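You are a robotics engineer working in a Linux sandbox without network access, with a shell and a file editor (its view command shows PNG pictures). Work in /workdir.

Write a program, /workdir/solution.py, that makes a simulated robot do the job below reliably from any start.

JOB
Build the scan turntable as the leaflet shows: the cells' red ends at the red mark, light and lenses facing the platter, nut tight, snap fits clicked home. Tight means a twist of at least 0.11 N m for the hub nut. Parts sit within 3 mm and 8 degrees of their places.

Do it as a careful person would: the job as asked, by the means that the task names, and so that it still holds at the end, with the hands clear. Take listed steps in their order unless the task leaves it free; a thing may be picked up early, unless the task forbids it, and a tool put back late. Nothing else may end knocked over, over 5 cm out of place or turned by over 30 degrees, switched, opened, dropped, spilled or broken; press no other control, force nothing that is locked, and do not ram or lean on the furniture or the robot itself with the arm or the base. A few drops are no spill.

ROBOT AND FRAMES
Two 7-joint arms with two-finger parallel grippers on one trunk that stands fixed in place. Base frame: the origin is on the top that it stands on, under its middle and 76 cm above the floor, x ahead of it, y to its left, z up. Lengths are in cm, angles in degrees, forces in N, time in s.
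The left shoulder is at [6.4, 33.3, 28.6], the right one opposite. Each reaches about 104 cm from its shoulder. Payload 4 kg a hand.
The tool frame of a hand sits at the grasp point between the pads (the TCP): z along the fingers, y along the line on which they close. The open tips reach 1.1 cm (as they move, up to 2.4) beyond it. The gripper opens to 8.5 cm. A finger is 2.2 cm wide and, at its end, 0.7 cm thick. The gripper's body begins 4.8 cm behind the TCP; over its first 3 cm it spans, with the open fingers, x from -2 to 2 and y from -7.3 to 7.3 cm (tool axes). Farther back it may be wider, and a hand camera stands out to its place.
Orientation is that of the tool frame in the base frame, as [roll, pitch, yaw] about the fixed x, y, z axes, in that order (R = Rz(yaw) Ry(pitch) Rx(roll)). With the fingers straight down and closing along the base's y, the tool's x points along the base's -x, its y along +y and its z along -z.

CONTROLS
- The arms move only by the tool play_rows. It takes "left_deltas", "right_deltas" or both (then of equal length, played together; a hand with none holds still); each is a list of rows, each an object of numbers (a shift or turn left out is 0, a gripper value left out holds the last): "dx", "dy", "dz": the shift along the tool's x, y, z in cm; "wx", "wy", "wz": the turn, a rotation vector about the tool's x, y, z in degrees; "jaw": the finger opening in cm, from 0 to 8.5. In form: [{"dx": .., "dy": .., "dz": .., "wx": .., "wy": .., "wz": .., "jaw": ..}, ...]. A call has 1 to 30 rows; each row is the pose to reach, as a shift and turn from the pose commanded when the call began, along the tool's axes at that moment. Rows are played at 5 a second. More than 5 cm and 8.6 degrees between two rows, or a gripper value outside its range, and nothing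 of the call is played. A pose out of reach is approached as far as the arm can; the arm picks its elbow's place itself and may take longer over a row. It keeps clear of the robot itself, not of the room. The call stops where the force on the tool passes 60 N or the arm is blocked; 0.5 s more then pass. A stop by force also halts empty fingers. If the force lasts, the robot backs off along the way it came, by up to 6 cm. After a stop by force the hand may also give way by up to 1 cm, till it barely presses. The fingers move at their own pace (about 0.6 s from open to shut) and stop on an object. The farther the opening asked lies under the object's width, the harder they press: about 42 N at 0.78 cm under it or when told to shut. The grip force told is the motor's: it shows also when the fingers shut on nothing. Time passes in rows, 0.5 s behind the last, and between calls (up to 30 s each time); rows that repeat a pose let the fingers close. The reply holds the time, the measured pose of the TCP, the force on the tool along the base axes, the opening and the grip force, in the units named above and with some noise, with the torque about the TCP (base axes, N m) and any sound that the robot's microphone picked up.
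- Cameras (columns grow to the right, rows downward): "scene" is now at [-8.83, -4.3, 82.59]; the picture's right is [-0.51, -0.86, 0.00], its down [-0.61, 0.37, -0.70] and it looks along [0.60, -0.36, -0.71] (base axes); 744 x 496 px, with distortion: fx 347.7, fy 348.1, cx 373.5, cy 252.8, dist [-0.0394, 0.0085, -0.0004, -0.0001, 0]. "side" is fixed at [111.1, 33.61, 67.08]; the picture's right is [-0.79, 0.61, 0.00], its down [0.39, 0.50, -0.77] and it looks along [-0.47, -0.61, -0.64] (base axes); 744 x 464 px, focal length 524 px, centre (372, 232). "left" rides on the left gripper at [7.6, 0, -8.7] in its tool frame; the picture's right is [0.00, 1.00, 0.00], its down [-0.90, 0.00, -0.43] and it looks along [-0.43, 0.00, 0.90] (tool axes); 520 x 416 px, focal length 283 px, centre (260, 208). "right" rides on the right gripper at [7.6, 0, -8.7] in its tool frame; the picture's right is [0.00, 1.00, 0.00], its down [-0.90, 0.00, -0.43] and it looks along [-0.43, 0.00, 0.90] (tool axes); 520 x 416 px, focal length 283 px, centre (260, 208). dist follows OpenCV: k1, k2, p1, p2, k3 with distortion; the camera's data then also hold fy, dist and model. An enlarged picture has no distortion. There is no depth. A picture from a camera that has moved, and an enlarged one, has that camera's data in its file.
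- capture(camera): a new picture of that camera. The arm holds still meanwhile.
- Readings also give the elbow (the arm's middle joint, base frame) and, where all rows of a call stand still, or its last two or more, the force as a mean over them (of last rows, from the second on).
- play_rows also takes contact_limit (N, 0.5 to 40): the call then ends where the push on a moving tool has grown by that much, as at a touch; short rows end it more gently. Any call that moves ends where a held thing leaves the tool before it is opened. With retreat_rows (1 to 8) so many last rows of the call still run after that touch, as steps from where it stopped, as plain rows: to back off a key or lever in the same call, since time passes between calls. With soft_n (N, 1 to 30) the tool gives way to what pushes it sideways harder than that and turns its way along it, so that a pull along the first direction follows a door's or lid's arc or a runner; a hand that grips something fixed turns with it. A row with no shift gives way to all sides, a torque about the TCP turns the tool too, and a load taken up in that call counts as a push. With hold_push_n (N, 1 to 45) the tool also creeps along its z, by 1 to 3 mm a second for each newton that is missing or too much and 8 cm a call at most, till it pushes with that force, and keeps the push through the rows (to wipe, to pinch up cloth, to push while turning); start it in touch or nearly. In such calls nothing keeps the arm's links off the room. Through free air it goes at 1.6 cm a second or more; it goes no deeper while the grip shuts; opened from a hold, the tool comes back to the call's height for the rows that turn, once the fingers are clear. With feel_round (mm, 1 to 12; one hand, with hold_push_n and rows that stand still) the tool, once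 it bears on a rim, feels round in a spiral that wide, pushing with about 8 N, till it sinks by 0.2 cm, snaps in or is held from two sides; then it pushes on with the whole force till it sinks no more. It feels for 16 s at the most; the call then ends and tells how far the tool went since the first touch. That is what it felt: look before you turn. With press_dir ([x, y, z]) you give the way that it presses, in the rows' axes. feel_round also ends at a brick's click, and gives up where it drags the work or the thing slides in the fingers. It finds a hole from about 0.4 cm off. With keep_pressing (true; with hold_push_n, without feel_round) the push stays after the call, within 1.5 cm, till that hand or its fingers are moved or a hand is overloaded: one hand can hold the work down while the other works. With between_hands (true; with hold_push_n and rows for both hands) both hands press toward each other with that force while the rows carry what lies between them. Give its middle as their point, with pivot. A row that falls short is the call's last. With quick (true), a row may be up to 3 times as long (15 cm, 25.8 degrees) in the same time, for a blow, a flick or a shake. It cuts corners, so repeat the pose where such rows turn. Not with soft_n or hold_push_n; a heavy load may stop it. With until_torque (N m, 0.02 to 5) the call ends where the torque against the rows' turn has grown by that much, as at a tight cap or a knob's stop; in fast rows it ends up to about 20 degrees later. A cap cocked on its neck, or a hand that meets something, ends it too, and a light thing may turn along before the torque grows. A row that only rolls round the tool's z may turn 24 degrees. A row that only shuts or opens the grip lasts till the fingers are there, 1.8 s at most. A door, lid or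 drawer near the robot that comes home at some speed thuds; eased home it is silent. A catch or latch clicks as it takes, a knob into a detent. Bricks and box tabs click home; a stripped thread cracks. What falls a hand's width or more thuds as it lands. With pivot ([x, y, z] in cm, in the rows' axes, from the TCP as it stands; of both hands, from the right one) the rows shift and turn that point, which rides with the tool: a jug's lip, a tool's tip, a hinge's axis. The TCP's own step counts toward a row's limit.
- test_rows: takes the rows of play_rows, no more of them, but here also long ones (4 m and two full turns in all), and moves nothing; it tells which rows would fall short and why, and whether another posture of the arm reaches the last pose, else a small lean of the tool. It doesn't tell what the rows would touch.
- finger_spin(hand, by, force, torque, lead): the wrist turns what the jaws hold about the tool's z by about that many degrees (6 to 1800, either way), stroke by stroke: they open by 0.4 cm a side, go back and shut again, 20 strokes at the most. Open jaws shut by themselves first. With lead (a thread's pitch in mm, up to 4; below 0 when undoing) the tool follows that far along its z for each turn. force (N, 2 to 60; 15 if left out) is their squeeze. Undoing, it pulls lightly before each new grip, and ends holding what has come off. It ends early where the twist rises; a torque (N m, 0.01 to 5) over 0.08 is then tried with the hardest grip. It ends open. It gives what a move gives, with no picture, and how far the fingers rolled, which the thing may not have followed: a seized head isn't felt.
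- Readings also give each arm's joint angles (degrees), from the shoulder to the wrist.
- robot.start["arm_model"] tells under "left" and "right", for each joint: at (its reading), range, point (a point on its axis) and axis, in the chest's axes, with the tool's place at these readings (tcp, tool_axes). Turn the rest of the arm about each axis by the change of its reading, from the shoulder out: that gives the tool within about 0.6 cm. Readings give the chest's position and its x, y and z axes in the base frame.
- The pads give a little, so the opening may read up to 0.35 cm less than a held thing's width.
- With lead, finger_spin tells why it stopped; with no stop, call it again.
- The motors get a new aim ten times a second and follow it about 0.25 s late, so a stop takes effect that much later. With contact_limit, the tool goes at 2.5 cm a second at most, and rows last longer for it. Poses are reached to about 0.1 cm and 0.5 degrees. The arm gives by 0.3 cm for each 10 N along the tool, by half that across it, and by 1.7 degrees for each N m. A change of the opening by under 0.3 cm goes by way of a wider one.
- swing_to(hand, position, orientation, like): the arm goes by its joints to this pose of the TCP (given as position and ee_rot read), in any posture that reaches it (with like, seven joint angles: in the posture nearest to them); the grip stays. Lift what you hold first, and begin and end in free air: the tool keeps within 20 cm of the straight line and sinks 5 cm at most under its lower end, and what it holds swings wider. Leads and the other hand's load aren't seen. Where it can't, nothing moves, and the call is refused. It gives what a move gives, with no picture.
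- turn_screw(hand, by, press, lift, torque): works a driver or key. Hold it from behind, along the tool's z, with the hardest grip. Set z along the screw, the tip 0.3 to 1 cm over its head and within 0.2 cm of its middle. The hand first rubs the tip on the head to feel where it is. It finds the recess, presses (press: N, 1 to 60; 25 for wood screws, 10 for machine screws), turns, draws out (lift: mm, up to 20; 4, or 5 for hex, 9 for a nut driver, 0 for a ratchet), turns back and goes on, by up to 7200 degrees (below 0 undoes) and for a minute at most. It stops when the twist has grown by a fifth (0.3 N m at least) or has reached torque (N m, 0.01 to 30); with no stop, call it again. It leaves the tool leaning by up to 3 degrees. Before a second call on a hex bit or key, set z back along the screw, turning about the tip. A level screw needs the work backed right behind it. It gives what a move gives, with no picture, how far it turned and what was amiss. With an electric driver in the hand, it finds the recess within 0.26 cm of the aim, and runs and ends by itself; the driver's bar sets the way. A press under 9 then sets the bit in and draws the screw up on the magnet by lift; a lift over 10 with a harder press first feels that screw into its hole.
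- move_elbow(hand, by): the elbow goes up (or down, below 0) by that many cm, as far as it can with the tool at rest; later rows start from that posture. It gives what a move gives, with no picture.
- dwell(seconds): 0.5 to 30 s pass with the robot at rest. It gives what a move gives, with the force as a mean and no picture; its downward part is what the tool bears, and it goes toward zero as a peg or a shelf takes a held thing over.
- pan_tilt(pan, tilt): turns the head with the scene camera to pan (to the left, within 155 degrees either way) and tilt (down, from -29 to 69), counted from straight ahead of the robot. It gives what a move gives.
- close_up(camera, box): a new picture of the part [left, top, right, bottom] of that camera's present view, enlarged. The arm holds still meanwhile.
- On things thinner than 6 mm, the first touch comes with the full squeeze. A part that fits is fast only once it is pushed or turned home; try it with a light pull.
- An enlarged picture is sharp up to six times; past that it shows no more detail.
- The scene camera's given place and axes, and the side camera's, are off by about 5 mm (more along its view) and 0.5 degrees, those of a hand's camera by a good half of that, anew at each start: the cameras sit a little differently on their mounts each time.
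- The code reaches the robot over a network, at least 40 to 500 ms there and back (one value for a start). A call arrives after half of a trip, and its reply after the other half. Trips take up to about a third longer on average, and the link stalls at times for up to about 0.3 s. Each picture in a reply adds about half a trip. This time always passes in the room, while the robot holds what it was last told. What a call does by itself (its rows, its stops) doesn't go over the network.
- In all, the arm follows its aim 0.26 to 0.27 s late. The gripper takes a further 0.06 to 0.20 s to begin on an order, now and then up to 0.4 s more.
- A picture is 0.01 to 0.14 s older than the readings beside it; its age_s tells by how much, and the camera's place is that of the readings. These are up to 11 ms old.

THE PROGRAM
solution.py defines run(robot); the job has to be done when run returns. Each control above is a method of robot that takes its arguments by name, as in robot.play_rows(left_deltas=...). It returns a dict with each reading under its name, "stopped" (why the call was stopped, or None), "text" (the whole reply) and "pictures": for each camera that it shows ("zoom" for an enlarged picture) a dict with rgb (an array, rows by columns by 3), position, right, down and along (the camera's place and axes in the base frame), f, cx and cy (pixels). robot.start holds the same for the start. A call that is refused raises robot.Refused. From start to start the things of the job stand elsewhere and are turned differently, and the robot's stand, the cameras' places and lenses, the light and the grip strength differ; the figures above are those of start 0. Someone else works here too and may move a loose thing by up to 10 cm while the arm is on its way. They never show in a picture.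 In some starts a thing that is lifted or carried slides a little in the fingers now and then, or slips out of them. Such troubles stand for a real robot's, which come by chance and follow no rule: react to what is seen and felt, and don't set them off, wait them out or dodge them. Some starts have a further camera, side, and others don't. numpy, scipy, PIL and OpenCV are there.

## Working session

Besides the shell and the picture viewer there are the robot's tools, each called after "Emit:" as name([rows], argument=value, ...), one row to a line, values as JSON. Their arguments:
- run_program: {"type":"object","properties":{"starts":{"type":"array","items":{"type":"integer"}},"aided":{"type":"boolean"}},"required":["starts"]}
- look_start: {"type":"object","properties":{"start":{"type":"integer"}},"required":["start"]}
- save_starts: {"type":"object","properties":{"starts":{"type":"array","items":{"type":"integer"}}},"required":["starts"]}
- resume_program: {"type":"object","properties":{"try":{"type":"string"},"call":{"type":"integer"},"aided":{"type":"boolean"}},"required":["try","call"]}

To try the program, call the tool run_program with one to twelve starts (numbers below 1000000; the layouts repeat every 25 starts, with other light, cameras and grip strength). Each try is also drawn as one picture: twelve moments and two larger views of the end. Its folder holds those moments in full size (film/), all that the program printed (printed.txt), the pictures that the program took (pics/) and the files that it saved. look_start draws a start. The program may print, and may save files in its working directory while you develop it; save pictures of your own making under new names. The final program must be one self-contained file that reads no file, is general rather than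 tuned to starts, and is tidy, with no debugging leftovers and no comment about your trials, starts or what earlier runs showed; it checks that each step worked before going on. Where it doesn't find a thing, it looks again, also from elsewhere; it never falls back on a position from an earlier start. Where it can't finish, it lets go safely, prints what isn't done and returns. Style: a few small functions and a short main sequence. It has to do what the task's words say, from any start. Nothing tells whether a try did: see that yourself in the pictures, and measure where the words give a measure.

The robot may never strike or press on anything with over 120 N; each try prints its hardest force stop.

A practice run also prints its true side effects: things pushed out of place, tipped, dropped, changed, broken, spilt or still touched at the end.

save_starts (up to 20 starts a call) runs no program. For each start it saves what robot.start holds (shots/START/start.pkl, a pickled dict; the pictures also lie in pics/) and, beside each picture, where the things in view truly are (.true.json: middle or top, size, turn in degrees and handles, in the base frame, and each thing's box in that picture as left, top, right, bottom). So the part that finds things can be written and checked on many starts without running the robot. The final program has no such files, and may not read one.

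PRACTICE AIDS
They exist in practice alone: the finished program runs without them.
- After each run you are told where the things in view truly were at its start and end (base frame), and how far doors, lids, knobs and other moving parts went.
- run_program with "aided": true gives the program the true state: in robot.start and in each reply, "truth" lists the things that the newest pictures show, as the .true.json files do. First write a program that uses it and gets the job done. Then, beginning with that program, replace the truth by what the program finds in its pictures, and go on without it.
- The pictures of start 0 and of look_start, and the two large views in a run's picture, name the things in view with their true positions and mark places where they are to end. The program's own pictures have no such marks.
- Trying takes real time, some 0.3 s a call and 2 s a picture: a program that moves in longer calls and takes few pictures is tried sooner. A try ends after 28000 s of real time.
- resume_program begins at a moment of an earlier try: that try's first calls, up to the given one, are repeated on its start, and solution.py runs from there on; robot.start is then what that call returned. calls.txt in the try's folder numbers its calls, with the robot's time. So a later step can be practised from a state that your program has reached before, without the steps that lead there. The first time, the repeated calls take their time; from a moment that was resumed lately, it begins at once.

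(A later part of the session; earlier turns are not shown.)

```bash
cd /workdir && cat src/a_geometry.py src/b_kit.py
```

```text
"""Builds the scan turntable from its loose parts, in the leaflet's order.

The hand camera finds the base and the parts by matching edge models of them. Each part is
looked at closely, gripped, seen again in the fingers, felt into its seat and checked there.
Lengths are in cm, angles in degrees, forces in N; a pose is a 4 x 4 matrix.
"""
import contextlib
import functools
import itertools
import re
from dataclasses import dataclass, replace

import cv2
import numpy as np
from numpy.lib.stride_tricks import sliding_window_view
from scipy import ndimage
from scipy.spatial.transform import Rotation


class Setback(Exception):
    """A step did not work out; it may be tried anew."""


# ---------------------------------------------------------------- poses

UP = np.array([0.0, 0.0, 1.0])
DOWN = np.diag([-1.0, 1.0, -1.0, 1.0])


def norm(v):
    return np.linalg.norm(v, axis=-1)


def unit(v):
    return np.asarray(v, float) / np.maximum(norm(v), 1e-12)[..., None]


def angle(a, b):
    return np.degrees(np.arccos(np.clip((unit(a) * unit(b)).sum(-1), -1, 1)))


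def pose(place=(0, 0, 0), turn=(0, 0, 0)):
    T = np.eye(4)
    T[:3, :3] = cv2.Rodrigues(np.radians(np.array(turn, float)))[0]
    T[:3, 3] = place
    return T


def shift(x=0, y=0, z=0):
    return pose((x, y, z))


def spin(degrees):
    return pose(turn=(0, 0, degrees))


def pitch(degrees):
    return pose(turn=(0, degrees, 0))


def placed(T, place):
    """The pose T, turned as it is, at another place."""
    return pose(np.asarray(place) - T[:3, 3]) @ T


def inv(T):
    return np.linalg.inv(T)


def apply(T, points):
    return np.asarray(points, float) @ T[:3, :3].T + T[:3, 3]


def rotvec(T):
    return Rotation.from_matrix(T[:3, :3]).as_rotvec(degrees=True)


def tilts(tools):
    return angle(tools[..., :3, 2], -UP)


def swing(a, b):
    """The rotation vector that takes direction a to direction b the shortest way."""
    return unit(np.cross(a, b)) * angle(a, b)


def between(A, B, share):
    step = inv(A) @ B
    return A @ pose(step[:3, 3] * share, rotvec(step) * share)


def straight(A, B, step):
    """Poses along the line from A to B, a row apart."""
    way = inv(A) @ B
    count = int(np.ceil(max(norm(way[:3, 3]) / step, norm(rotvec(way)) / 8, 1e-6)))
    return [between(A, B, (i + 1) / count) for i in range(count)]


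# ---------------------------------------------------------------- shapes

class Solid:
    """A convex body between two outlines of equally many corners."""

    def __init__(self, lower, upper, colour, smooth=False):
        self.lower, self.upper = np.array(lower, float), np.array(upper, float)
        self.colour, self.smooth = colour, smooth

    def moved(self, T):
        return Solid(apply(T, self.lower), apply(T, self.upper), self.colour, self.smooth)

    def planes(self):
        """Outward normals and offsets of the sides, the bottom and the top."""
        low, up = self.lower, self.upper
        axis = unit(np.cross(low[1] - low[0], low[2] - low[1]))
        normals = np.vstack([unit(np.cross(np.roll(low, -1, 0) - low, up - low)), -axis, axis])
        return normals, (normals * np.vstack([low, low[0], up[0]])).sum(1)

    def edges(self):
        """Both ends of each edge, the normals beside it, and whether it shows as outline only."""
        low, up, count = self.lower, self.upper, len(self.lower)
        normals = self.planes()[0]
        side, (bottom, top) = normals[:count], normals[count:, None].repeat(count, 1)
        sharp = np.zeros(count, bool)
        if norm(up[0] - low[0]) < 2 * PAINT:
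            return [(up, np.roll(up, -1, 0), top, top, sharp)]
        return [(up, np.roll(up, -1, 0), top, side, sharp),
                (low, np.roll(low, -1, 0), bottom, side, sharp),
                (low, up, np.roll(side, 1, 0), side, sharp | self.smooth)]

    def surface(self, gap):
        """Points spread evenly over the faces."""
        low, up = self.lower, self.upper
        low2, up2 = np.roll(low, -1, 0), np.roll(up, -1, 0)
        a, b, c = (np.vstack(x) for x in zip((low, low2, up), (up2, up, low2),
                                             (0 * low + low.mean(0), low, low2),
                                             (0 * up + up.mean(0), up, up2)))
        area = np.cumsum(norm(np.cross(b - a, c - a)) / 2) / gap ** 2
        k = np.arange(0.5, max(area[-1], 1))
        face = np.minimum(np.searchsorted(area, k), len(a) - 1)
        u, v = np.sqrt(k * 0.7548777 % 1)[:, None], (k * 0.5698403 % 1)[:, None]
        return a[face] + u * ((b - a)[face] + v * (c - b)[face])


PAINT = 0.01


def span(extent):
    return (-extent / 2, extent / 2) if np.isscalar(extent) else extent


def rectangle(x, y, z):
    (x0, x1), (y0, y1) = span(x), span(y)
    return [(x0, y0, z), (x1, y0, z), (x1, y1, z), (x0, y1, z)]


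def box(x, y, z, colour):
    return Solid(rectangle(x, y, z[0]), rectangle(x, y, z[1]), colour)


def cylinder(diameter, z, colour, top=None, at=(0, 0), corners=24):
    a = np.arange(corners) * 2 * np.pi / corners
    low, up = (np.c_[at[0] + d / 2 * np.cos(a), at[1] + d / 2 * np.sin(a), np.full(corners, h)]
               for d, h in zip((diameter, top or diameter), z))
    return Solid(low, up, colour, smooth=True)


def painted(z):
    """The height span of a mark, or a hole's mouth, on a face at height z."""
    return z, z + PAINT


def walls(x, y, z, thick, colour):
    (x0, x1), (y0, y1) = span(x), span(y)
    return [box((x0, x0 + thick), y, z, colour), box((x1 - thick, x1), y, z, colour),
            box(x, (y0, y0 + thick), z, colour), box(x, (y1 - thick, y1), z, colour)]


def moved(solids, T):
    return [solid.moved(T) for solid in solids]


class Model:
    """A thing made of solids, as points along its edges and on its faces."""

    def __init__(self, solids, gap=0.2):
        self.solids = solids
        edges = [edge for solid in solids for edge in solid.edges()]
        a, b, left, right, smooth = (np.concatenate(x) for x in zip(*edges))
        count = np.maximum(1, np.round(norm(b - a) / gap)).astype(int)
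        edge = np.repeat(np.arange(len(a)), count)
        share = np.concatenate([(np.arange(n) + 0.5) / n for n in count])
        self.points, self.along = a[edge] + (b - a)[edge] * share[:, None], unit(b - a)[edge]
        self.length = (norm(b - a) / count)[edge]
        self.left, self.right, self.smooth = left[edge], right[edge], smooth[edge]
        faces = [solid.surface(1.5 * gap) for solid in solids]
        self.surface = np.vstack(faces)
        self.palette, colours = np.unique([solid.colour for solid in solids], return_inverse=True)
        self.colours = np.repeat(colours, [len(face) for face in faces])
        self.corners = np.vstack([ring for solid in solids for ring in (solid.lower, solid.upper)])
        self.first_corner = np.cumsum([0] + [2 * len(solid.lower) for solid in solids[:-1]])
        self.cloud = np.vstack([self.points, self.surface])
        normals, offsets = zip(*(solid.planes() for solid in solids))
        self.normals, self.offsets = np.vstack(normals), np.concatenate(offsets)
        self.first = np.cumsum([0] + [len(o) for o in offsets[:-1]])
        self.middle = (self.cloud.min(0) + self.cloud.max(0)) / 2
        self.radius = norm(self.cloud - self.middle).max()

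    def holds(self, points, margin=0):
        """Which points lie in a solid."""
        outside = np.maximum.reduceat(points @ self.normals.T - self.offsets, self.first, 1)
        return (outside < margin).any(1)

    def hides(self, points, eye):
        """Which points lie in or behind a solid, seen from the eye."""
        start = self.normals @ eye - self.offsets + 0.004
        slope = (points - eye) @ self.normals.T
        cross = -start / np.where(abs(slope) < 1e-9, 1e-9, slope)
        enter = np.maximum.reduceat(np.where(slope < 0, cross, -np.inf), self.first, 1)
        leave = np.minimum.reduceat(np.where(slope >= 0, cross, np.inf), self.first, 1)
        return ((enter < leave) & (enter < 1) & (leave > 0)).any(1)

    def edges_seen(self, eye, most):
        left, right = (((eye - self.points) * n).sum(1) > 0 for n in (self.left, self.right))
        i = np.flatnonzero(np.where(self.smooth, left ^ right, left | right))
        i = i[::1 + len(i) // (2 * most)]
        return i[~self.hides(self.points[i], eye)]

    def surface_seen(self, eye, most):
        i = np.arange(0, len(self.surface), 1 + len(self.surface) // (2 * most))
        return i[~self.hides(self.surface[i], eye)]
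# ---------------------------------------------------------------- the kit

MAT_TOP = 0.9
ROUND = 48
LYING = (pitch(90),)
TUMBLED = (pitch(90), pitch(-90), pose(turn=(90, 0, 0)), pose(turn=(-90, 0, 0)))


@dataclass
class Hold:
    """Where the pads may take a part: how wide it is there, the point that they must cover,
    how far beyond it they reach at least and at best, and the axis along which they close."""
    width: float
    point: tuple
    depth: tuple
    axis: str = 'y'


@dataclass(eq=False)
class Kind:
    """A kind of part. Its frame lies under its middle, with z along its axis."""
    name: str
    model: Model
    colour: str
    folds: int                  # in so many turns about z it is the same
    holds: tuple = ()
    entry: float = 0            # so far over its seat it meets the build
    snap: float = 0             # the push that clicks it home
    short: float = 0            # it is let go so far over its seat, and pressed from above
    tops: tuple = ()            # where, from its seat, shut fingers may press on it
    rests: tuple = (np.eye(4),)  # the ways it is likely to lie, the right one first


@dataclass(eq=False)
class Thing:
    kind: Kind
    pose: np.ndarray
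    score: float = 0            # how well it was seen; 0 while its place is not known

    @property
    def middle(self):
        return apply(self.pose, self.kind.model.middle)

    @property
    def cloud(self):
        return apply(self.pose, self.kind.model.cloud)

    def turned(self, turn):
        """The pose that it would have after that turn about its middle."""
        return pose(self.middle, turn) @ pose(-self.middle) @ self.pose


def fork(gap, width, floor, height):
    return [box(0.6, (-width / 2, -gap / 2), (0, height), 'black'),
            box(0.6, (gap / 2, width / 2), (0, height), 'black'),
            box(0.6, width, (0, floor), 'black')]


def base_solids():
    solids = [box((-18, 12), 13.9, (-1.2, 0), 'pale'),
              cylinder(2, (0, 1.33), 'metal'), cylinder(1, (1.33, 4.6), 'metal'),
              cylinder(0.58, (4.6, 5.9), 'metal', corners=12),
              *walls((-17.47, -11.04), 13.02, (0, 2.2), 0.3, 'grey'),
              *walls((-9.66, -5.83), 5.13, (0, 0.5), 0.3, 'black'),
              *walls((8.07, 10.97), 2.9, (0, 2.35), 0.42, 'black')]
    for turn, radius in itertools.product((0, 120, 240), (3.83, 5.8)):
        solids += moved(fork(0.7, 1.27, 0.93, 1.8), spin(turn) @ shift(radius))
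    for x in (-16.06, -12.45):
        solids += [cylinder(1, (0, 0.38), 'black', at=(x, -3.61), corners=12),
                   cylinder(0.39, (0.38, 1.3), 'metal', at=(x, -3.61), corners=8)]
        for y in (0.8, 4.01):
            solids += moved(fork(1.5, 2.08, 0.25, 1.1), shift(x, y))
    return solids


def mouth(diameter):
    """The mouth of a bore in a part's foot."""
    return cylinder(diameter, painted(0), 'hole').moved(pitch(180))


def lathed(colour, *profile):
    """A round body through these diameters and heights, bored for a shaft."""
    return [mouth(0.66), *(cylinder(lower, (bottom, top), colour, top=upper)
                           for (lower, bottom), (upper, top) in itertools.pairwise(profile)
                           if top > bottom)]


def shaft(bottom, top):
    return [cylinder(0.62, (bottom, top - 0.2), 'metal', corners=12),
            cylinder(0.62, (top - 0.2, top), 'metal', top=0.33, corners=12)]


def stud(x, z):
    return [box((x - 0.49, x + 0.49), 0.98, (z, z + 0.65), 'metal'),
            Solid(rectangle((x - 0.49, x + 0.49), 0.98, z + 0.65),
                  rectangle((x - 0.35, x + 0.35), 0.7, z + 0.92), 'metal')]


def arrow(z):
    return [(-2.07, 0, z), (-0.58, -1.08, z), (-0.58, 1.08, z)]


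PILLAR = Kind('arm', Model([cylinder(11, (0, 36), 'pale', corners=12)], 5), 'pale', ROUND)
BASE = Kind('base', Model(base_solids(), 0.4), 'pale', 1)
CARD = Kind(
    'control card',
    Model([box(5, 4, (0, 0.16), 'green'), box(1.52, 1.52, (0.16, 1.44), 'metal'),
           cylinder(0.9, (1.44, 2.18), 'metal'), *shaft(2.18, 3.28),
           *(cylinder(0.56, painted(0.16), 'hole', at=(x, 0)) for x in (-1.8, 1.8))]),
    'green', 2, [Hold(1.6, (0, 0, 1), (0, 0.55), axis) for axis in 'xy'], entry=0.9)
CELL = Kind(
    'cell',
    Model([cylinder(1.38, (-2.45, 1.37), 'green'), cylinder(1.38, (1.37, 2.38), 'red'),
           cylinder(0.5, (2.38, 2.5), 'hole')]),
    'green', ROUND, [*(Hold(1.38, (0, 0, z), (0.22, 0.45)) for z in (0, -1.4, 1.4)),
                     Hold(4.95, (0, 0, 0), (0.22, 0.45), 'z')],
    entry=0.9, snap=12, tops=[(0, 0, 0.69)], rests=LYING)
COVER = Kind(
    'cover',
    Model([box(5.7, 12.3, (0, 0.62), 'blue'), box(6.35, 12.95, (0.62, 0.87), 'blue'),
           box(1.15, (0.05, 4.35), (0.87, 2.45), 'blue'),
           cylinder(1.26, painted(0.87), 'hole', at=(0, -3.6))], 0.3),
    'blue', 1, [Hold(1.24, (0, 1, 1.7), (0, 0.65), 'x')],
    entry=2.0, snap=10, tops=[(0, 1.2, 2.45)])
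KNOB = Kind(
    'knob', Model(lathed('yellow', (2.2, 0), (2.2, 1.28), (2.16, 1.66), (1.88, 1.82)), 0.15),
    'yellow', ROUND, [Hold(2.2, (0, 0, 0.95), (0, 0.6))],
    entry=1.0, snap=5, short=0.4, tops=[(0, 0, 1.8)], rests=(np.eye(4), *LYING))
MOTOR = Kind(
    'motor',
    Model([box(3.1, 4.22, (0, 1.8), 'grey'), cylinder(1.15, (1.8, 1.93), 'metal'),
           *shaft(1.93, 3)]),
    'grey', 2, [Hold(4.4, (0, 0, 1.25), (0, 0.5)),
                *(Hold(3.2, (0, y, 1.25), (0, 0.5), 'x') for y in (0, -1, 1))],
    entry=0.6, snap=8, tops=[(0, 0, 3), (0, 2.55, 1.8), (0, -2.55, 1.8)])
WHEEL = Kind(
    'drive wheel', Model(lathed('red', (2.4, 0), (2.4, 1.34), (1.77, 1.71)), 0.15),
    'red', ROUND, [Hold(2.4, (0, 0, 0.85), (0, 0.6))],
    entry=1.1, snap=5, short=0.4, tops=[(0, 0, 1.71)], rests=(np.eye(4), *LYING))
BUSH = Kind(
    'bush',
    Model([cylinder(2.6, (0, 1), 'yellow'), cylinder(1.12, painted(1), 'hole'), mouth(1.12)], 0.15),
    'yellow', ROUND, [Hold(2.6, (0, 0, 0.6), (0, 0.4))], entry=4.6)
ROLLER = Kind(
    'roller',
    Model([cylinder(2.17, (-0.6, 0.6), 'pale'), cylinder(0.6, (-1.35, 1.35), 'metal')], 0.15),
    'pale', ROUND, [Hold(2.17, (0, 0, 0), (0.25, 0.5)), Hold(2.7, (0, 0, 0), (0.3, 0.7), 'z')],
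    entry=1.7, rests=LYING)
PLATTER = Kind(
    'platter',
    Model([cylinder(12.95, (0, 0.62), 'black', corners=48), cylinder(5, (0.62, 1.43), 'black'),
           cylinder(3.9, (1.43, 2.22), 'black'), cylinder(1.13, painted(2.22), 'hole')], 0.3),
    'black', ROUND, [Hold(5, (0, 0, 1.05), (0, 0.3)), Hold(3.9, (0, 0, 1.85), (0, 0.3))],
    entry=3.6)
NUT = Kind(
    'nut',
    Model(lathed('grey', (1.33, 0), (1.33, 0.42), (2.36, 0.42), (2.36, 1.4), (2.35, 1.76),
                 (2.07, 1.94)), 0.15),
    'grey', ROUND, [Hold(2.36, (0, 0, 1.1), (0, 0.55))], entry=0.7, rests=(np.eye(4), *LYING))
STAGE = Kind(
    'stage', Model([cylinder(5, (0, 3.35), 'grey', corners=36), mouth(4.1)]),
    'grey', ROUND, [Hold(5, (0, 0, 2.4), (0, 1.1))], entry=2.8, snap=8, tops=[(0, 0, 3.35)])
MAST = Kind(
    'mast',
    Model([box(1.98, 1.98, (0, 12.5), 'metal'), box((-3.55, -0.99), 1.41, (7.58, 8.23), 'metal'),
           *stud(0, 12.5), *stud(-2.4, 8.23)], 0.25),
    'metal', 1, [Hold(1.98, (0, 0, z), (0, 1), axis)
                 for z, axis in ((11, 'y'), (11, 'x'), (8.5, 'y'), (6, 'y'), (5.5, 'x'))],
    entry=2.4, snap=10, tops=[(0, 0, 13.42)], rests=(np.eye(4), *TUMBLED))
LIGHT = Kind(
    'light',
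    Model([box(1.78, 4.8, (0, 2), 'black'), box((-0.85, -0.3), 4.25, painted(2), 'pale'),
           box((-0.98, -0.89), 4.25, (0.22, 1.78), 'grey')], 0.15),
    'black', 1, [Hold(4.8, (0, 0, 1.2), (0, 0.8)),
                 *(Hold(1.87, (-0.05, y, 1.2), (0, 0.8), 'x') for y in (0, -1.4, 1.4))],
    entry=1.0, snap=8, tops=[(0, 0, 2)])
HEAD = Kind(
    'camera head',
    Model([box(2.4, 5.38, (0, 1.02), 'blue'), Solid(arrow(3.48), arrow(3.48 + PAINT), 'pale'),
           Solid(rectangle(2.4, 5.38, 1.02), rectangle((-2.61, 1.18), 5.38, 3.48), 'blue')]),
    'blue', 1, [Hold(5.38, (-0.2, 0, 2.4), (0, 1.2)),
                *(Hold(3.8, (-0.71, y, 3), (0, 0.7), 'x') for y in (0, -1.4, 1.4))],
    entry=1.0, snap=8, tops=[(0, 0, 3.48)])

# The leaflet's steps: each part, what it goes on, and its seat in the frame of that.
STEPS = [(CARD, BASE, shift(-14.25, -3.61, 0.4)),
         *((CELL, BASE, shift(-14.24, y, 1.05) @ pitch(90)) for y in (0.8, 4.01)),
         (COVER, BASE, shift(-14.24, 0, 1.6)),
         (KNOB, CARD, shift(z=2.2)),
         (MOTOR, BASE, shift(-7.75)),
         (WHEEL, MOTOR, shift(z=1.93)),
         (BUSH, BASE, shift(z=1.33)),
         *((ROLLER, BASE, spin(turn) @ shift(4.81, 0, 1.2) @ pitch(90)) for turn in (0, 120, 240)),
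         (PLATTER, BASE, shift(z=2.33)),
         (NUT, BASE, shift(z=5.2)),
         (STAGE, BASE, shift(z=3.78)),
         (MAST, BASE, shift(9.48)),
         (LIGHT, MAST, shift(-2.52, 0, 8.23)),
         (HEAD, MAST, shift(z=12.5))]
```

```bash
cd /workdir && cat src/f_plan.py
```

```text
# ---------------------------------------------------------------- choosing a grip

STEEPEST = 63
CLOSING = {'x': spin(90), 'y': np.eye(4), 'z': pose(turn=(90, 0, 0))}


class Hand:
    """The room that the hand takes while its fingers go from an opening to a width."""

    def __init__(self, width, opening):
        end, inner, outer = tip(width), width / 2 + 0.1, opening / 2
        finger = [box(2.2, (inner, outer + 0.7), (end - 0.6, end), 'black'),
                  box(2.2, (inner, outer + 1.28), (end - 3.3, end - 0.6), 'black')]
        link = Solid(rectangle(4.4, (inner, 7.6), -4.8),
                     rectangle(3, (inner, outer + 2.2), end - 3.3), 'black')
        palm = box(4.4, 8, (-5, end - 4.4), 'black')
        camera = box((0, 10.5), 10, (-13, -6.8), 'black')
        wrist = cylinder(9.4, (-36, -7.5), 'black', corners=8)
        self.fingers = Model(finger + moved(finger, spin(180)), 0.3)
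        self.links = Model([link, link.moved(spin(180)), palm], 0.5)
        self.body = Model([box(4, 14.6, (-8, -4.8), 'black'), camera, wrist], 1.3)
        self.cloud = np.vstack([self.fingers.cloud[::6], self.links.cloud[::4], self.body.cloud])

    def clears(self, arm, T, terrain):
        return (terrain.above(apply(T, self.fingers.cloud), wide=False) > 0.12
                and terrain.above(apply(T, self.links.cloud), wide=False) > 0.3
                and terrain.above(apply(T, self.body.cloud)) > 1 and arm.headroom(T, terrain) > 0)

    def spares(self, points):
        """Whether these points, in the tool's frame, all lie outside the hand."""
        return not any(model.holds(points).any() for model in (self.fingers, self.links, self.body))


hand = functools.lru_cache(None)(Hand)


@dataclass
class Grip:
    tool: np.ndarray            # in the frame of the part
    hold: Hold
    opening: float
    cost: float

    @property
    def taking(self):
        return hand(self.hold.width, self.opening)

    @property
    def leaving(self):
        return hand(self.hold.width, self.opening - 0.6)


@functools.lru_cache(None)
def grips_of(kind):
    """The ways to take a part, from all round each of its holds; the surest first."""
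    grips = []
    for hold, flip, lean, aside, shallow, tight in itertools.product(
            kind.holds, (0, 180)[:1 + kind.folds % 2], range(-180, 180, 10), (0, -0.5, 0.5),
            (0, 0.5, 1), (0, 1)):
        depth = np.interp(shallow, (0, 1), hold.depth[::-1])
        tool = (pose(hold.point) @ CLOSING[hold.axis] @ spin(flip) @ pitch(lean) @ DOWN
                @ shift(aside, 0, depth - tip(hold.width)))
        grips.append(Grip(tool, hold, hold.width + (0.7 if tight else 1.3),
                          12 * shallow + 18 * shallow ** 2 + 24 * abs(aside) + 14 * tight
                          + 60 * (hold.axis == 'z')))
    return sorted(grips, key=lambda grip: grip.cost)


def standoff(part, grip):
    """How far the hand backs off from a grip for its tips to be clear of the part."""
    points = apply(inv(grip.tool), part.kind.model.cloud)
    return tip(grip.hold.width) - points[abs(points[:, 0]) < 2, 2].min() + 1.2


def options(arm, poses, grips, steepest, missed=()):
    """For each grip and each pose of the part, what it costs to hold it so."""
    tools = (poses @ np.array([grip.tool for grip in grips])[:, None]).reshape(-1, 4, 4)
    costs = np.where(tilts(tools) < steepest, tilts(tools), np.inf)
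    i = np.isfinite(costs)
    if i.any():
        costs[i] += (arm.strain(tools[i]) + arm.strain(shift(z=2) @ tools[i])) / 2
    for tool in missed:
        tips_apart = norm(((tools - tool) @ (0, 0, 2, 1))[:, :3])
        costs[(abs(tools[:, :3, 1] @ tool[:3, 1]) > 0.9) & (tips_apart < 0.9)] = np.inf
    return costs.reshape(len(grips), -1)


@dataclass
class Plan:
    grip: Grip
    start: np.ndarray
    goal: np.ndarray


def easiest(arm, terrain, shape, tools, costs):
    """The number of the cheapest pose in which a hand of that shape has room."""
    return next((k for k in np.argsort(costs)
                 if costs[k] < np.inf and shape.clears(arm, tools[k], terrain)), None)


def plan_move(arm, terrain, part, starts, goals, steepest=STEEPEST):
    """The easiest grip that takes a part from one of the starts to one of the goals."""
    kind, grips = part.kind, grips_of(part.kind)
    taking = options(arm, starts, grips, STEEPEST, part.missed)
    leaving = 1.5 * options(arm, goals, grips, steepest)
    levers = ([grip.hold.point for grip in grips] - kind.model.middle) @ starts[0, :2, :3].T
    own = np.array([grip.cost for grip in grips]) + 4 * norm(levers)
    least, best, plan = own + taking.min(1) + leaving.min(1), np.inf, None
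    for i in np.argsort(least):
        if least[i] >= best:
            break
        grip = grips[i]
        if not grip.taking.spares(apply(inv(grip.tool), kind.model.cloud[::2])):
            continue
        start = easiest(arm, terrain, grip.taking, starts @ grip.tool, taking[i])
        if start is not None:
            goal = easiest(arm, terrain, grip.leaving, goals @ grip.tool, leaving[i])
            if goal is not None and own[i] + taking[i, start] + leaving[i, goal] < best:
                best = own[i] + taking[i, start] + leaving[i, goal]
                plan = Plan(grip, starts[start], goals[goal])
    return plan


def resting_places(arm, terrain, part, rests):
    """Lots of poses in which a part can be laid down within easy reach, the roomiest first."""
    model = part.kind.model
    for rest, room in itertools.product(rests, (4, 2, 1)):
        lying = apply(rest, model.cloud - model.middle)
        places = terrain.free_places(norm(lying[:, :2]).max() + room)
        away = norm((places - part.middle)[:, :2])
        effort = (away + 40 * (away < 3) + 15 * (places[:, 2] < 0.1)
                  + 8 * np.maximum(abs(norm((places - arm.shoulder)[:, :2]) - 48) - 14, 0))
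        if len(places):
            yield np.array([pose(place - lying[:, 2].min() * UP) @ spin(turn) @ rest @ spin(flip)
                            @ shift(*-model.middle) for place in places[np.argsort(effort)[:12:4]]
                            for turn in range(0, 360, 15)
                            for flip in (0, 180)[:min(part.kind.folds, 2)]])


def plan_respite(arm, terrain, part):
    """A move to a free place, where the part lies more as it will be needed."""
    kind = part.kind
    better = [kind.rests[0]] + [rest for rest in TUMBLED
                                if 45 < upset(kind, rest) < upset(kind, part.pose) - 45]
    same = [placed(levelled(part).pose, (0, 0, 0))]
    for skews, rests in itertools.product(((0,), (15, -15), (30, -30)), (better, same)):
        starts = np.vstack([likenesses(kind, part.turned((0, 0, skew))) for skew in skews])
        for goals in resting_places(arm, terrain, part, rests):
            if plan := plan_move(arm, terrain, part, starts, goals):
                return plan
    return None


def plan_lay_down(arm, terrain, part, plan):
    """A free place for the part in the fingers; failing that, the place that it came from."""
    for goals in resting_places(arm, terrain, part, part.kind.rests[:1]):
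        costs = options(arm, goals, [plan.grip], STEEPEST)[0]
        k = easiest(arm, terrain, plan.grip.leaving, goals @ plan.grip.tool, costs)
        if k is not None:
            return goals[k]
    return plan.start


def plan_touch(arm, terrain, points, width, opening, leans=(0,)):
    """A pose that puts the finger tips from above on the first of the points that has room."""
    for point in points:
        tools = np.array([pose(point) @ spin(turn) @ pitch(lean) @ DOWN @ shift(z=-tip(width))
                          for turn in range(0, 360, 15) for lean in leans])
        costs = tilts(tools) + arm.strain(tools)
        k = easiest(arm, terrain, hand(width, opening), shift(z=0.3) @ tools, costs)
        if k is not None:
            return tools[k]
    return None


@functools.lru_cache(None)
def outlooks(turn_step):
    """Camera poses all round a point, looking at it."""
    return np.array([spin(heading) @ pitch(tilt) @ spin(turn - heading) @ DOWN
                     for tilt in range(0, 61, 10) for heading in range(0, 360, 20 if tilt else 360)
                     for turn in range(0, 360, turn_step)])


def plan_look(arm, terrain, point, distance, tilt, earlier=(), turn_step=30, roll=None):
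    """A pose of the tool from which the camera sees a point, at about that tilt from above and
    from another side than the earlier views; with about that roll of the wrist, if one is given."""
    cameras = placed(terrain.bench.frame, point) @ outlooks(turn_step) @ shift(z=-distance)
    tools = cameras @ pose(turn=(-15, 0, 0)) @ inv(arm.camera.mount)
    rolls = arm.joints(tools)[1][6]
    costs = (arm.strain(tools) + abs(tilts(cameras) - tilt) + 0.15 * tilts(tools)
             + (0.06 * abs(rolls - arm.angles[6]) if roll is None else 0.5 * abs(rolls - roll)))
    for view in earlier:
        costs += np.maximum(50 - angle(cameras[:, :3, 2], point - view.eye), 0)
    for i in np.argsort(costs):
        sight = point + np.linspace(4, distance, 30)[:, None] * -cameras[i, :3, 2]
        if (costs[i] < np.inf and terrain.above(apply(tools[i], hand(0, WIDE_OPEN).cloud)) > 2.5
                and terrain.above(sight, wide=False) > -0.5
                and arm.headroom(tools[i], terrain) > 0):
            return tools[i]
    raise Setback('there is no way to see the place')
```

```bash
cd /workdir && cat src/g_job.py
```

```text
# ---------------------------------------------------------------- the job

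TALLEST_PART = 15
TILES = [(x, -11) for x in range(-45, 46, 18)] + [(x, 11) for x in range(45, -46, -18)]
MORE_TILES = [(way * x, y) for way, y in ((1, -20), (-1, 0), (1, 20)) for x in range(-54, 55, 18)]
PROBES = [(0.07 * k ** 0.5 * np.cos(2.4 * k), 0.07 * k ** 0.5 * np.sin(2.4 * k)) for k in range(18)]
NUT_TORQUE = 0.16
MOST_EFFORT = 14
HUNCH = 0.01                    # the score of a part whose place is only roughly known


@dataclass(eq=False)
class Part(Thing):
    """A part of the kit, and how the work on it stands."""
    support: Kind = BASE
    seat: np.ndarray = None
    tight: bool = False
    missed: tuple = ()          # the poses of the tool that failed to take it
    presses: int = 0
    effort: int = 0


class Job:
    """The state of the work: the base, and the parts that are loose or fitted."""

    def __init__(self, robot):
        self.arms = [Arm(robot, side) for side in ('left', 'right')]
        self.arm = self.base = self.bench = None
        self.parts = [Part(kind, np.eye(4), 0, support, seat) for kind, support, seat in STEPS]
        self.fitted = {}        # for each fitted part, its pose in the frame of the base
        self.held = None        # the pose, in the tool's frame, of the part in the fingers

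    @property
    def undone(self):
        return [part for part in self.parts if part not in self.fitted]

    @property
    def loose(self):
        return [part for part in self.undone if part.score]

    def others(self, part=None):
        """The base with what is fitted to it, and the loose parts; all without that part."""
        base = self.assembly(without=part) if part in self.fitted else self.base
        return [base, *(other for other in self.loose if other is not part)]

    def terrain(self, without=None):
        return self.bench.terrain(self.others(without))

    def assembly(self, without=None):
        """The base, as one thing with the parts that are fitted to it."""
        solids = [solid for part, T in self.fitted.items() if part is not without
                  for solid in moved(part.kind.model.solids, T)]
        return Thing(replace(BASE, model=Model(BASE.model.solids + solids, 0.4)), self.base.pose, 1)

    def seat_of(self, part):
        bearers = (T for other, T in self.fitted.items() if other.kind is part.support)
        return self.base.pose @ next(bearers, np.eye(4)) @ part.seat

    # -- looking

    def look(self, terrain, point, radius, *outlook, **wishes):
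        self.arm.travel(plan_look(self.arm, terrain, point, *outlook, **wishes), terrain)
        return self.arm.picture(point, radius)

    def overview(self, things, points, tilt=0):
        """Views from high up of those of the points that the camera can be brought over."""
        views, terrain = [], self.bench.terrain(things, TALLEST_PART + 5)
        for point in points:
            with contextlib.suppress(Setback):
                views.append(self.look(terrain, point, 16, 40, tilt, turn_step=90))
        return views

    def tiles(self, places):
        return apply(self.bench.frame, [(x, y, 1) for x, y in places])

    def find_base(self):
        """Looks out with both hands; the arm that is nearer to the base will do the work."""
        views = []
        for heading in (0, 30, -30):
            for arm in sorted(self.arms, key=lambda arm: -abs(arm.pose[1, 3])):
                arm.line(shift(z=max(0, 38 - arm.pose[2, 3])) @ arm.aim, 4, jaw=WIDE_OPEN)
                arm.swing_to(arm.pose_of((38, heading, 44, 0, -12, 180)))
                views.append(arm.picture())
            if base := spot_base(views[-2:], BASE):
                break
        else:
            raise Setback('the base was not found')
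        self.base = base
        self.arm, idle = sorted(self.arms, key=lambda arm: norm(arm.shoulder - self.base.middle))
        idle.line(idle.pose_of((26, 0, 44, 0, 0, 180)), 4)
        return [view for view in views if view.camera is self.arm.camera]

    def map_bench(self, views):
        self.arm.camera.cast = colour_cast(views, self.base)
        self.bench = Bench(self.base, views,
                           [Thing(PILLAR, pose(arm.shoulder * [1, 1, 0])) for arm in self.arms])

    def survey(self):
        """Finds the base, sets the camera right on it, and finds the parts round it."""
        lookouts = self.find_base()
        self.map_bench(lookouts)
        tiles = self.overview([], self.tiles(TILES))
        self.calibrate(tiles)
        self.map_bench(lookouts + tiles)
        identify(tiles, self.bench, self.parts, self.base)
        self.bench.clutter[:] = False
        self.bench.note(lookouts + tiles, self.others())

    def calibrate(self, tiles):
        """Fits the base's pose and the camera's mount to views of the base from all sides."""
        views, terrain = [], self.bench.terrain([], TALLEST_PART)
        for x, roll in zip((6, -13, -4, 6, -13, -4), range(-135, 136, 54)):
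            point = apply(self.base.pose, (x, 0, 1))
            with contextlib.suppress(Setback):
                views.append(self.look(terrain, point, 10, 31, 30, views, roll=roll))
        views += list(itertools.compress(tiles, shares(tiles, self.base, []) > 0.25))
        for _ in range(2):
            self.base = fit(views, self.base, WIDE_FIT, [], FLAT, camera=self.arm.camera)
        if self.base.score < 0.45:
            raise Setback('the base does not look as it should')

    def follow_base(self, views, reaches=CLOSE_FIT, guess=None):
        """Corrects the pose of the base, which may have been shifted; tells whether it was seen."""
        guess = guess or self.base
        views = list(itertools.compress(views, shares(views, guess, self.loose) > 0.2))
        if views and (seen := fit(views, guess, reaches, self.loose, FLAT)).score > 0.42:
            self.base = seen
            for part, T in self.fitted.items():
                part.pose = seen.pose @ T
            return True
        return False

    def seek_base(self):
        """Looks for the base anew, round about where it was."""
        views = self.overview(self.others(), apply(self.base.pose, [(-8, 0, 1), (2, 0, 1)]))
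        if not self.follow_base(views, WIDE_FIT):
            self.follow_base(views, WIDE_FIT, spot_base(views, self.base.kind))

    def inspect(self, part):
        """Sees a part closely from two sides, and corrects its pose if it is there."""
        kind, views, wide, terrain = part.kind, [], [], self.terrain()
        for _ in range(2):
            views.append(self.look(terrain, part.middle, kind.model.radius + 3,
                                   17 + 1.5 * kind.model.radius, 28, views))
            wide.append(self.arm.picture())
        if screened(part, [self.base], -UP) and not self.follow_base(wide):
            self.seek_base()
        top = max(self.terrain(part).height(part.middle), 1)
        best = recognise(views, self.bench, part, self.others(part), top)
        if best.score < 0.4:
            return None
        part.pose, part.score = best.pose, best.score
        self.bench.note(wide, self.others())
        return views

    def doubt_neighbours(self, part):
        """Looks again at the parts beside one, and forgets those that are not there."""
        for other in self.others(part)[1:]:
            if norm(other.middle - part.middle) < 10 and not self.inspect(other):
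                other.score = 0

    def single_out(self, part, guesses):
        """Inspects the places where a part may be; returns the views of the most convincing one."""
        best, best_views = Thing(part.kind, part.pose), None
        for guess in guesses:
            if best.score < 0.55:
                part.pose, part.score = guess.pose, HUNCH
                if (views := self.inspect(part)) and part.score > best.score:
                    best, best_views = Thing(part.kind, part.pose, part.score), views
        part.pose, part.score = best.pose, best.score
        return best_views

    def locate(self, part):
        """Close views of a part: where it was last seen, or else wherever it is to be found."""
        if part.score > HUNCH and (views := self.inspect(part)):
            return views
        near = [part.middle * [1, 1, 0] + UP] * bool(part.score)
        for points, tilt in ((near, 0), (near, 30),
                             (self.tiles(TILES), 0), (self.tiles(MORE_TILES), 20)):
            wide = self.overview(self.others(part), points, tilt)
            guesses = whereabouts(wide, self.bench, part.kind, self.others(part))
            if views := self.single_out(part, guesses):
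                return views
        part.effort += MOST_EFFORT / 3
        raise Setback('it is nowhere to be seen')

    def review(self, part):
        """After a mishap: finds the base and the part anew, and puts in doubt the parts that
        merely lie in their seats and could have been knocked out."""
        self.seek_base()
        self.locate(part)
        for other in [other for other in self.fitted if other.kind in (CARD, ROLLER)]:
            if not screened(other, self.others(other), UP):
                del self.fitted[other]
                self.base = self.assembly()

    # -- handling

    def pick(self, part, plan, views):
        """Takes a part; returns it as the camera sees it in the fingers."""
        arm, grip = self.arm, plan.grip
        goal = plan.start @ grip.tool
        arm.travel(goal @ shift(z=-standoff(part, grip)), self.terrain(), jaw=grip.opening)
        above = arm.picture(part.middle, part.kind.model.radius + 0.8)
        seen = fit(views + [above], part, CLOSE_FIT[-4:], self.others(part), (1, 1, 0.01, 1, 1, 1))
        if agreement(above, seen, self.others(part)) < 0.33 * part.score:
            raise Setback('it is no longer where it was')
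        self.grasp(part, grip, pose((seen.middle - part.middle) * [1, 1, 0]) @ goal)
        part.tight, part.presses = False, 0
        return self.in_hand(part, self.held, [0], (0.06, 0.06, 0.06, 1, 1, 1))

    def grasp(self, part, grip, goal):
        """Lowers the open fingers round a part, and shuts them."""
        arm, back = self.arm, shift(z=-standoff(part, grip))
        arm.settle(goal @ back @ shift(z=0.5))
        blocked = arm.line(goal, 0.4, contact_limit=4) and norm((arm.pose - goal)[:3, 3]) > 0.25
        if not blocked:
            arm.jaws(0)
        if blocked or abs(arm.opening + 0.1 - grip.hold.width) > 0.45:
            part.missed += (goal,)
            part.score = part.score if arm.opening > 0.3 else HUNCH
            self.release(part, grip)
            raise Setback('the fingers did not get hold of it')
        self.held = pose((inv(arm.pose) @ goal)[:3, 3] * [1, 0, 1]) @ inv(grip.tool)

    def in_hand(self, part, held, slides, leeway):
        """The held part in the tool's frame, as it is seen; it may have slid down by so much."""
        arm = self.arm
        part.pose, pads = arm.pose @ held, apply(arm.pose, (0, 0, 2))
        view = arm.picture(part.middle, part.kind.model.radius + 0.8)
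        fits = [fit([view], Thing(part.kind, shift(z=-slide) @ part.pose), CLOSE_FIT[3:],
                    leeway=leeway, pivot=pads) for slide in slides]
        seen = max(fits, key=lambda thing: thing.score - 0.1 * norm(thing.middle - part.middle))
        return Thing(part.kind, inv(arm.pose) @ seen.pose, seen.score)

    def carry(self, part, plan, before, height):
        """Brings the held part over its goal, well clear of that height, and allows for a slide."""
        arm, height = self.arm, height + 1.1 + 0.15 * part.kind.model.radius
        part.pose = arm.pose @ self.held
        arm.travel(shift(z=height) @ plan.goal @ inv(self.held), self.terrain(part), load=part)
        after = self.in_hand(part, before.pose, np.arange(0, 1.1, 0.15),
                             (0.003, 0.003, 0.2, 0.3, 0.3, 0.3))
        distance, turn = misfit(after, before.pose)
        if (distance > 0.12 or turn > 2) and after.score > 0.7 * before.score:
            self.held = after.pose @ inv(before.pose) @ self.held

    def insert(self, part, seat):
        """Feels the held part into its seat, trying round about if it does not go in at once."""
        arm, kind = self.arm, part.kind
        home, rim = shift(z=kind.short) @ seat @ inv(self.held), kind.entry - kind.short
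        over, clicks = rim + 0.5, arm.clicks + 1
        for tries, (x, y) in enumerate(PROBES):
            arm.settle(shift(x, y, over + 0.3) @ home)
            over = self.sink(home, gently=kind.short > 0)
            if kind.snap and not kind.short and (over < rim - 0.25 or tries > 7):
                over = self.click(kind, clicks) - home[2, 3]
            if arm.clicks >= clicks or over < min(rim / 2, 0.5):
                return
        raise Setback('it does not go into its seat')

    def sink(self, home, gently):
        """Lowers the tool while the part gives way; returns how far it stays over its home."""
        arm, before = self.arm, np.inf
        while 0.2 < (over := arm.pose[2, 3] - home[2, 3]) < before - 0.15:
            before = over
            touched = arm.line(shift(z=-over - 0.05) @ arm.aim, 0.15, contact_limit=3)
            if touched and gently:
                arm.play([pose(0.025 * arm.force * [1, 1, 0]) @ arm.aim])
            elif touched and arm.pose[2, 3] - home[2, 3] > 0.2:
                before = arm.pose[2, 3] - home[2, 3]
                arm.push(4)
        return over

    def click(self, kind, clicks):
        """Pushes, and once more harder, until there are so many clicks; returns the height."""
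        for force in (kind.snap, 1.4 * kind.snap):
            if self.arm.clicks < clicks:
                self.arm.push(force)
        return self.arm.pose[2, 3]

    def lay_down(self, goal):
        self.arm.line(shift(z=-0.5) @ goal @ inv(self.held), 0.15, contact_limit=2.5)

    def release(self, part, grip):
        arm, opening = self.arm, grip.opening
        if self.held is not None:
            part.pose, self.held, opening = arm.pose @ self.held, None, grip.hold.width + 0.6
        arm.jaws(opening)
        arm.line(arm.aim @ shift(z=-standoff(part, grip)), 1)

    def move(self, part, seat, views):
        """Puts a part in its seat or, if no grip allows that, to a place from which one will."""
        arm, kind, terrain = self.arm, part.kind, self.terrain(part)
        starts, goals = likenesses(kind, part.pose), likenesses(kind, seat)
        direct = plan_move(arm, terrain, part, starts, goals, steepest=31)
        plan = direct or plan_respite(arm, terrain, part)
        if not plan:
            part.missed = ()
            self.doubt_neighbours(part)
            raise Setback('there is no way to take hold of it')
        was_seated, before = part.presses > 0, self.pick(part, plan, views)
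        try:
            self.carry(part, plan, before, kind.entry if direct else 0)
            if was_seated:
                arm.clicks = 0
            self.insert(part, plan.goal) if direct else self.lay_down(plan.goal)
        except Setback:
            self.recover(part, plan)
            raise
        finally:
            self.release(part, plan.grip)

    def recover(self, part, plan):
        """After a mishap with a part in hand: sets it down safely, unless it has fallen."""
        arm, score, part.score = self.arm, part.score, HUNCH
        arm.play([arm.aim] * 2)
        if abs(arm.opening - plan.grip.hold.width) < 0.5:
            arm.line(shift(z=part.kind.entry + 1) @ arm.aim, 0.5)
            part.pose, terrain = arm.pose @ self.held, self.terrain(part)
            goal = plan_lay_down(arm, terrain, part, plan)
            arm.travel(shift(z=1.5) @ goal @ inv(self.held), terrain, load=part)
            self.lay_down(goal)
            part.score = score

    def press(self, part):
        """Presses a part home from above with shut fingers, if they can get at it."""
        arm, clicks = self.arm, self.arm.clicks + 1
        tops = apply(placed(self.base.pose, part.pose[:3, 3]), part.kind.tops)
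        goal = plan_touch(arm, self.terrain(part), tops, 0, 0, (0, 15, -15))
        if goal is not None:
            arm.travel(shift(z=3) @ goal, self.terrain(), jaw=0)
            arm.settle(shift(z=0.6) @ goal)
            arm.line(shift(z=-0.6) @ goal, 0.15, contact_limit=2)
            self.click(part.kind, clicks)
            arm.line(shift(z=3) @ goal, 1)

    def clicked(self, part):
        """Whether every snap fit, this part's included, is known by its sound to be home."""
        return self.arm.clicks >= bool(part.kind.snap)

    def secure(self, part):
        """Presses on a part and, while a click is missing, on the snap fits nearest to it."""
        part.presses += 1
        fits = [other for other in (part, *self.fitted) if other.kind.snap]
        for other in sorted(fits, key=lambda other: norm(other.middle - part.middle))[:4]:
            self.press(other)
            if self.clicked(part):
                break

    def tighten(self, nut, seat):
        """Spins the nut down its thread until it bears the torque."""
        arm, hold = self.arm, NUT.holds[0]
        point = np.r_[seat[:2, 3], nut.pose[2, 3] + hold.point[2] - hold.depth[1]]
        goal = plan_touch(arm, self.terrain(nut), [point], hold.width, hold.width + 1.3)
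        if goal is None:
            raise Setback('there is no room for the hand')
        arm.travel(shift(z=3) @ goal, self.terrain(), jaw=hold.width + 1.3)
        arm.settle(shift(z=1.8) @ goal)
        arm.line(goal, 0.4, contact_limit=4)
        arm.settle(goal)
        for _ in range(5):
            reply = arm.act('finger_spin', by=1080, force=20, torque=NUT_TORQUE, lead=1)
            nut.tight = 'torque asked' in (reply['stopped'] or '')
            if reply['stopped']:
                break
        arm.jaws(hold.width + 1.3)
        arm.line(shift(z=3) @ arm.aim, 1)

    # -- the order of the work

    def advance(self, part):
        """Sees where a part is, and does the next thing that it needs or counts it as fitted."""
        views, kind = self.locate(part), part.kind
        seat, clicked = self.seat_of(part), self.clicked(part)
        over = height_over(part, seat, 15 if part.tight or kind.snap and clicked else 8)
        if over > (0.7 if kind.snap else 0.3) or kind.snap and part.presses > 1 and not clicked:
            self.move(part, seat, views)
        elif kind is NUT and not (part.tight and over < -0.35):
            self.tighten(part, seat)
        elif not clicked or over > 0.3 and part.presses < 2:
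            self.secure(part)
        else:
            self.fitted[part] = inv(self.base.pose) @ part.pose
            self.base, self.arm.clicks, part.effort = self.assembly(), 0, 0

    def build(self):
        """Works on the first part that is not fitted, until there is none."""
        while self.undone:
            part = self.undone[0]
            part.effort += 1
            if part.effort > MOST_EFFORT:
                raise Setback(f'the {part.kind.name} could not be fitted')
            try:
                self.advance(part)
            except Setback as setback:
                print(f'{part.kind.name}: {setback}')
                with contextlib.suppress(Setback):
                    self.review(part)

    def clear_hands(self):
        if self.arm:
            with contextlib.suppress(Setback):
                self.arm.line(shift(z=max(0, 28 - self.arm.pose[2, 3])) @ self.arm.aim, 3)


def height_over(part, seat, skew):
    """How far a part is over its seat; infinite if it is beside it, or askew by over so much."""
    step = part.middle - apply(seat, part.kind.model.middle)
    there = norm(step[:2]) < 0.45 and misfit(part, seat)[1] < skew
    return step[2] if there and step[2] > -0.9 else np.inf


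def run(robot):
    job = Job(robot)
    try:
        job.survey()
        job.build()
        print('The turntable is built.')
    except Setback as setback:
        print(f'Stopped, as {setback}.')
        print('Not fitted:', ', '.join(part.kind.name for part in job.undone))
    job.clear_hands()
```

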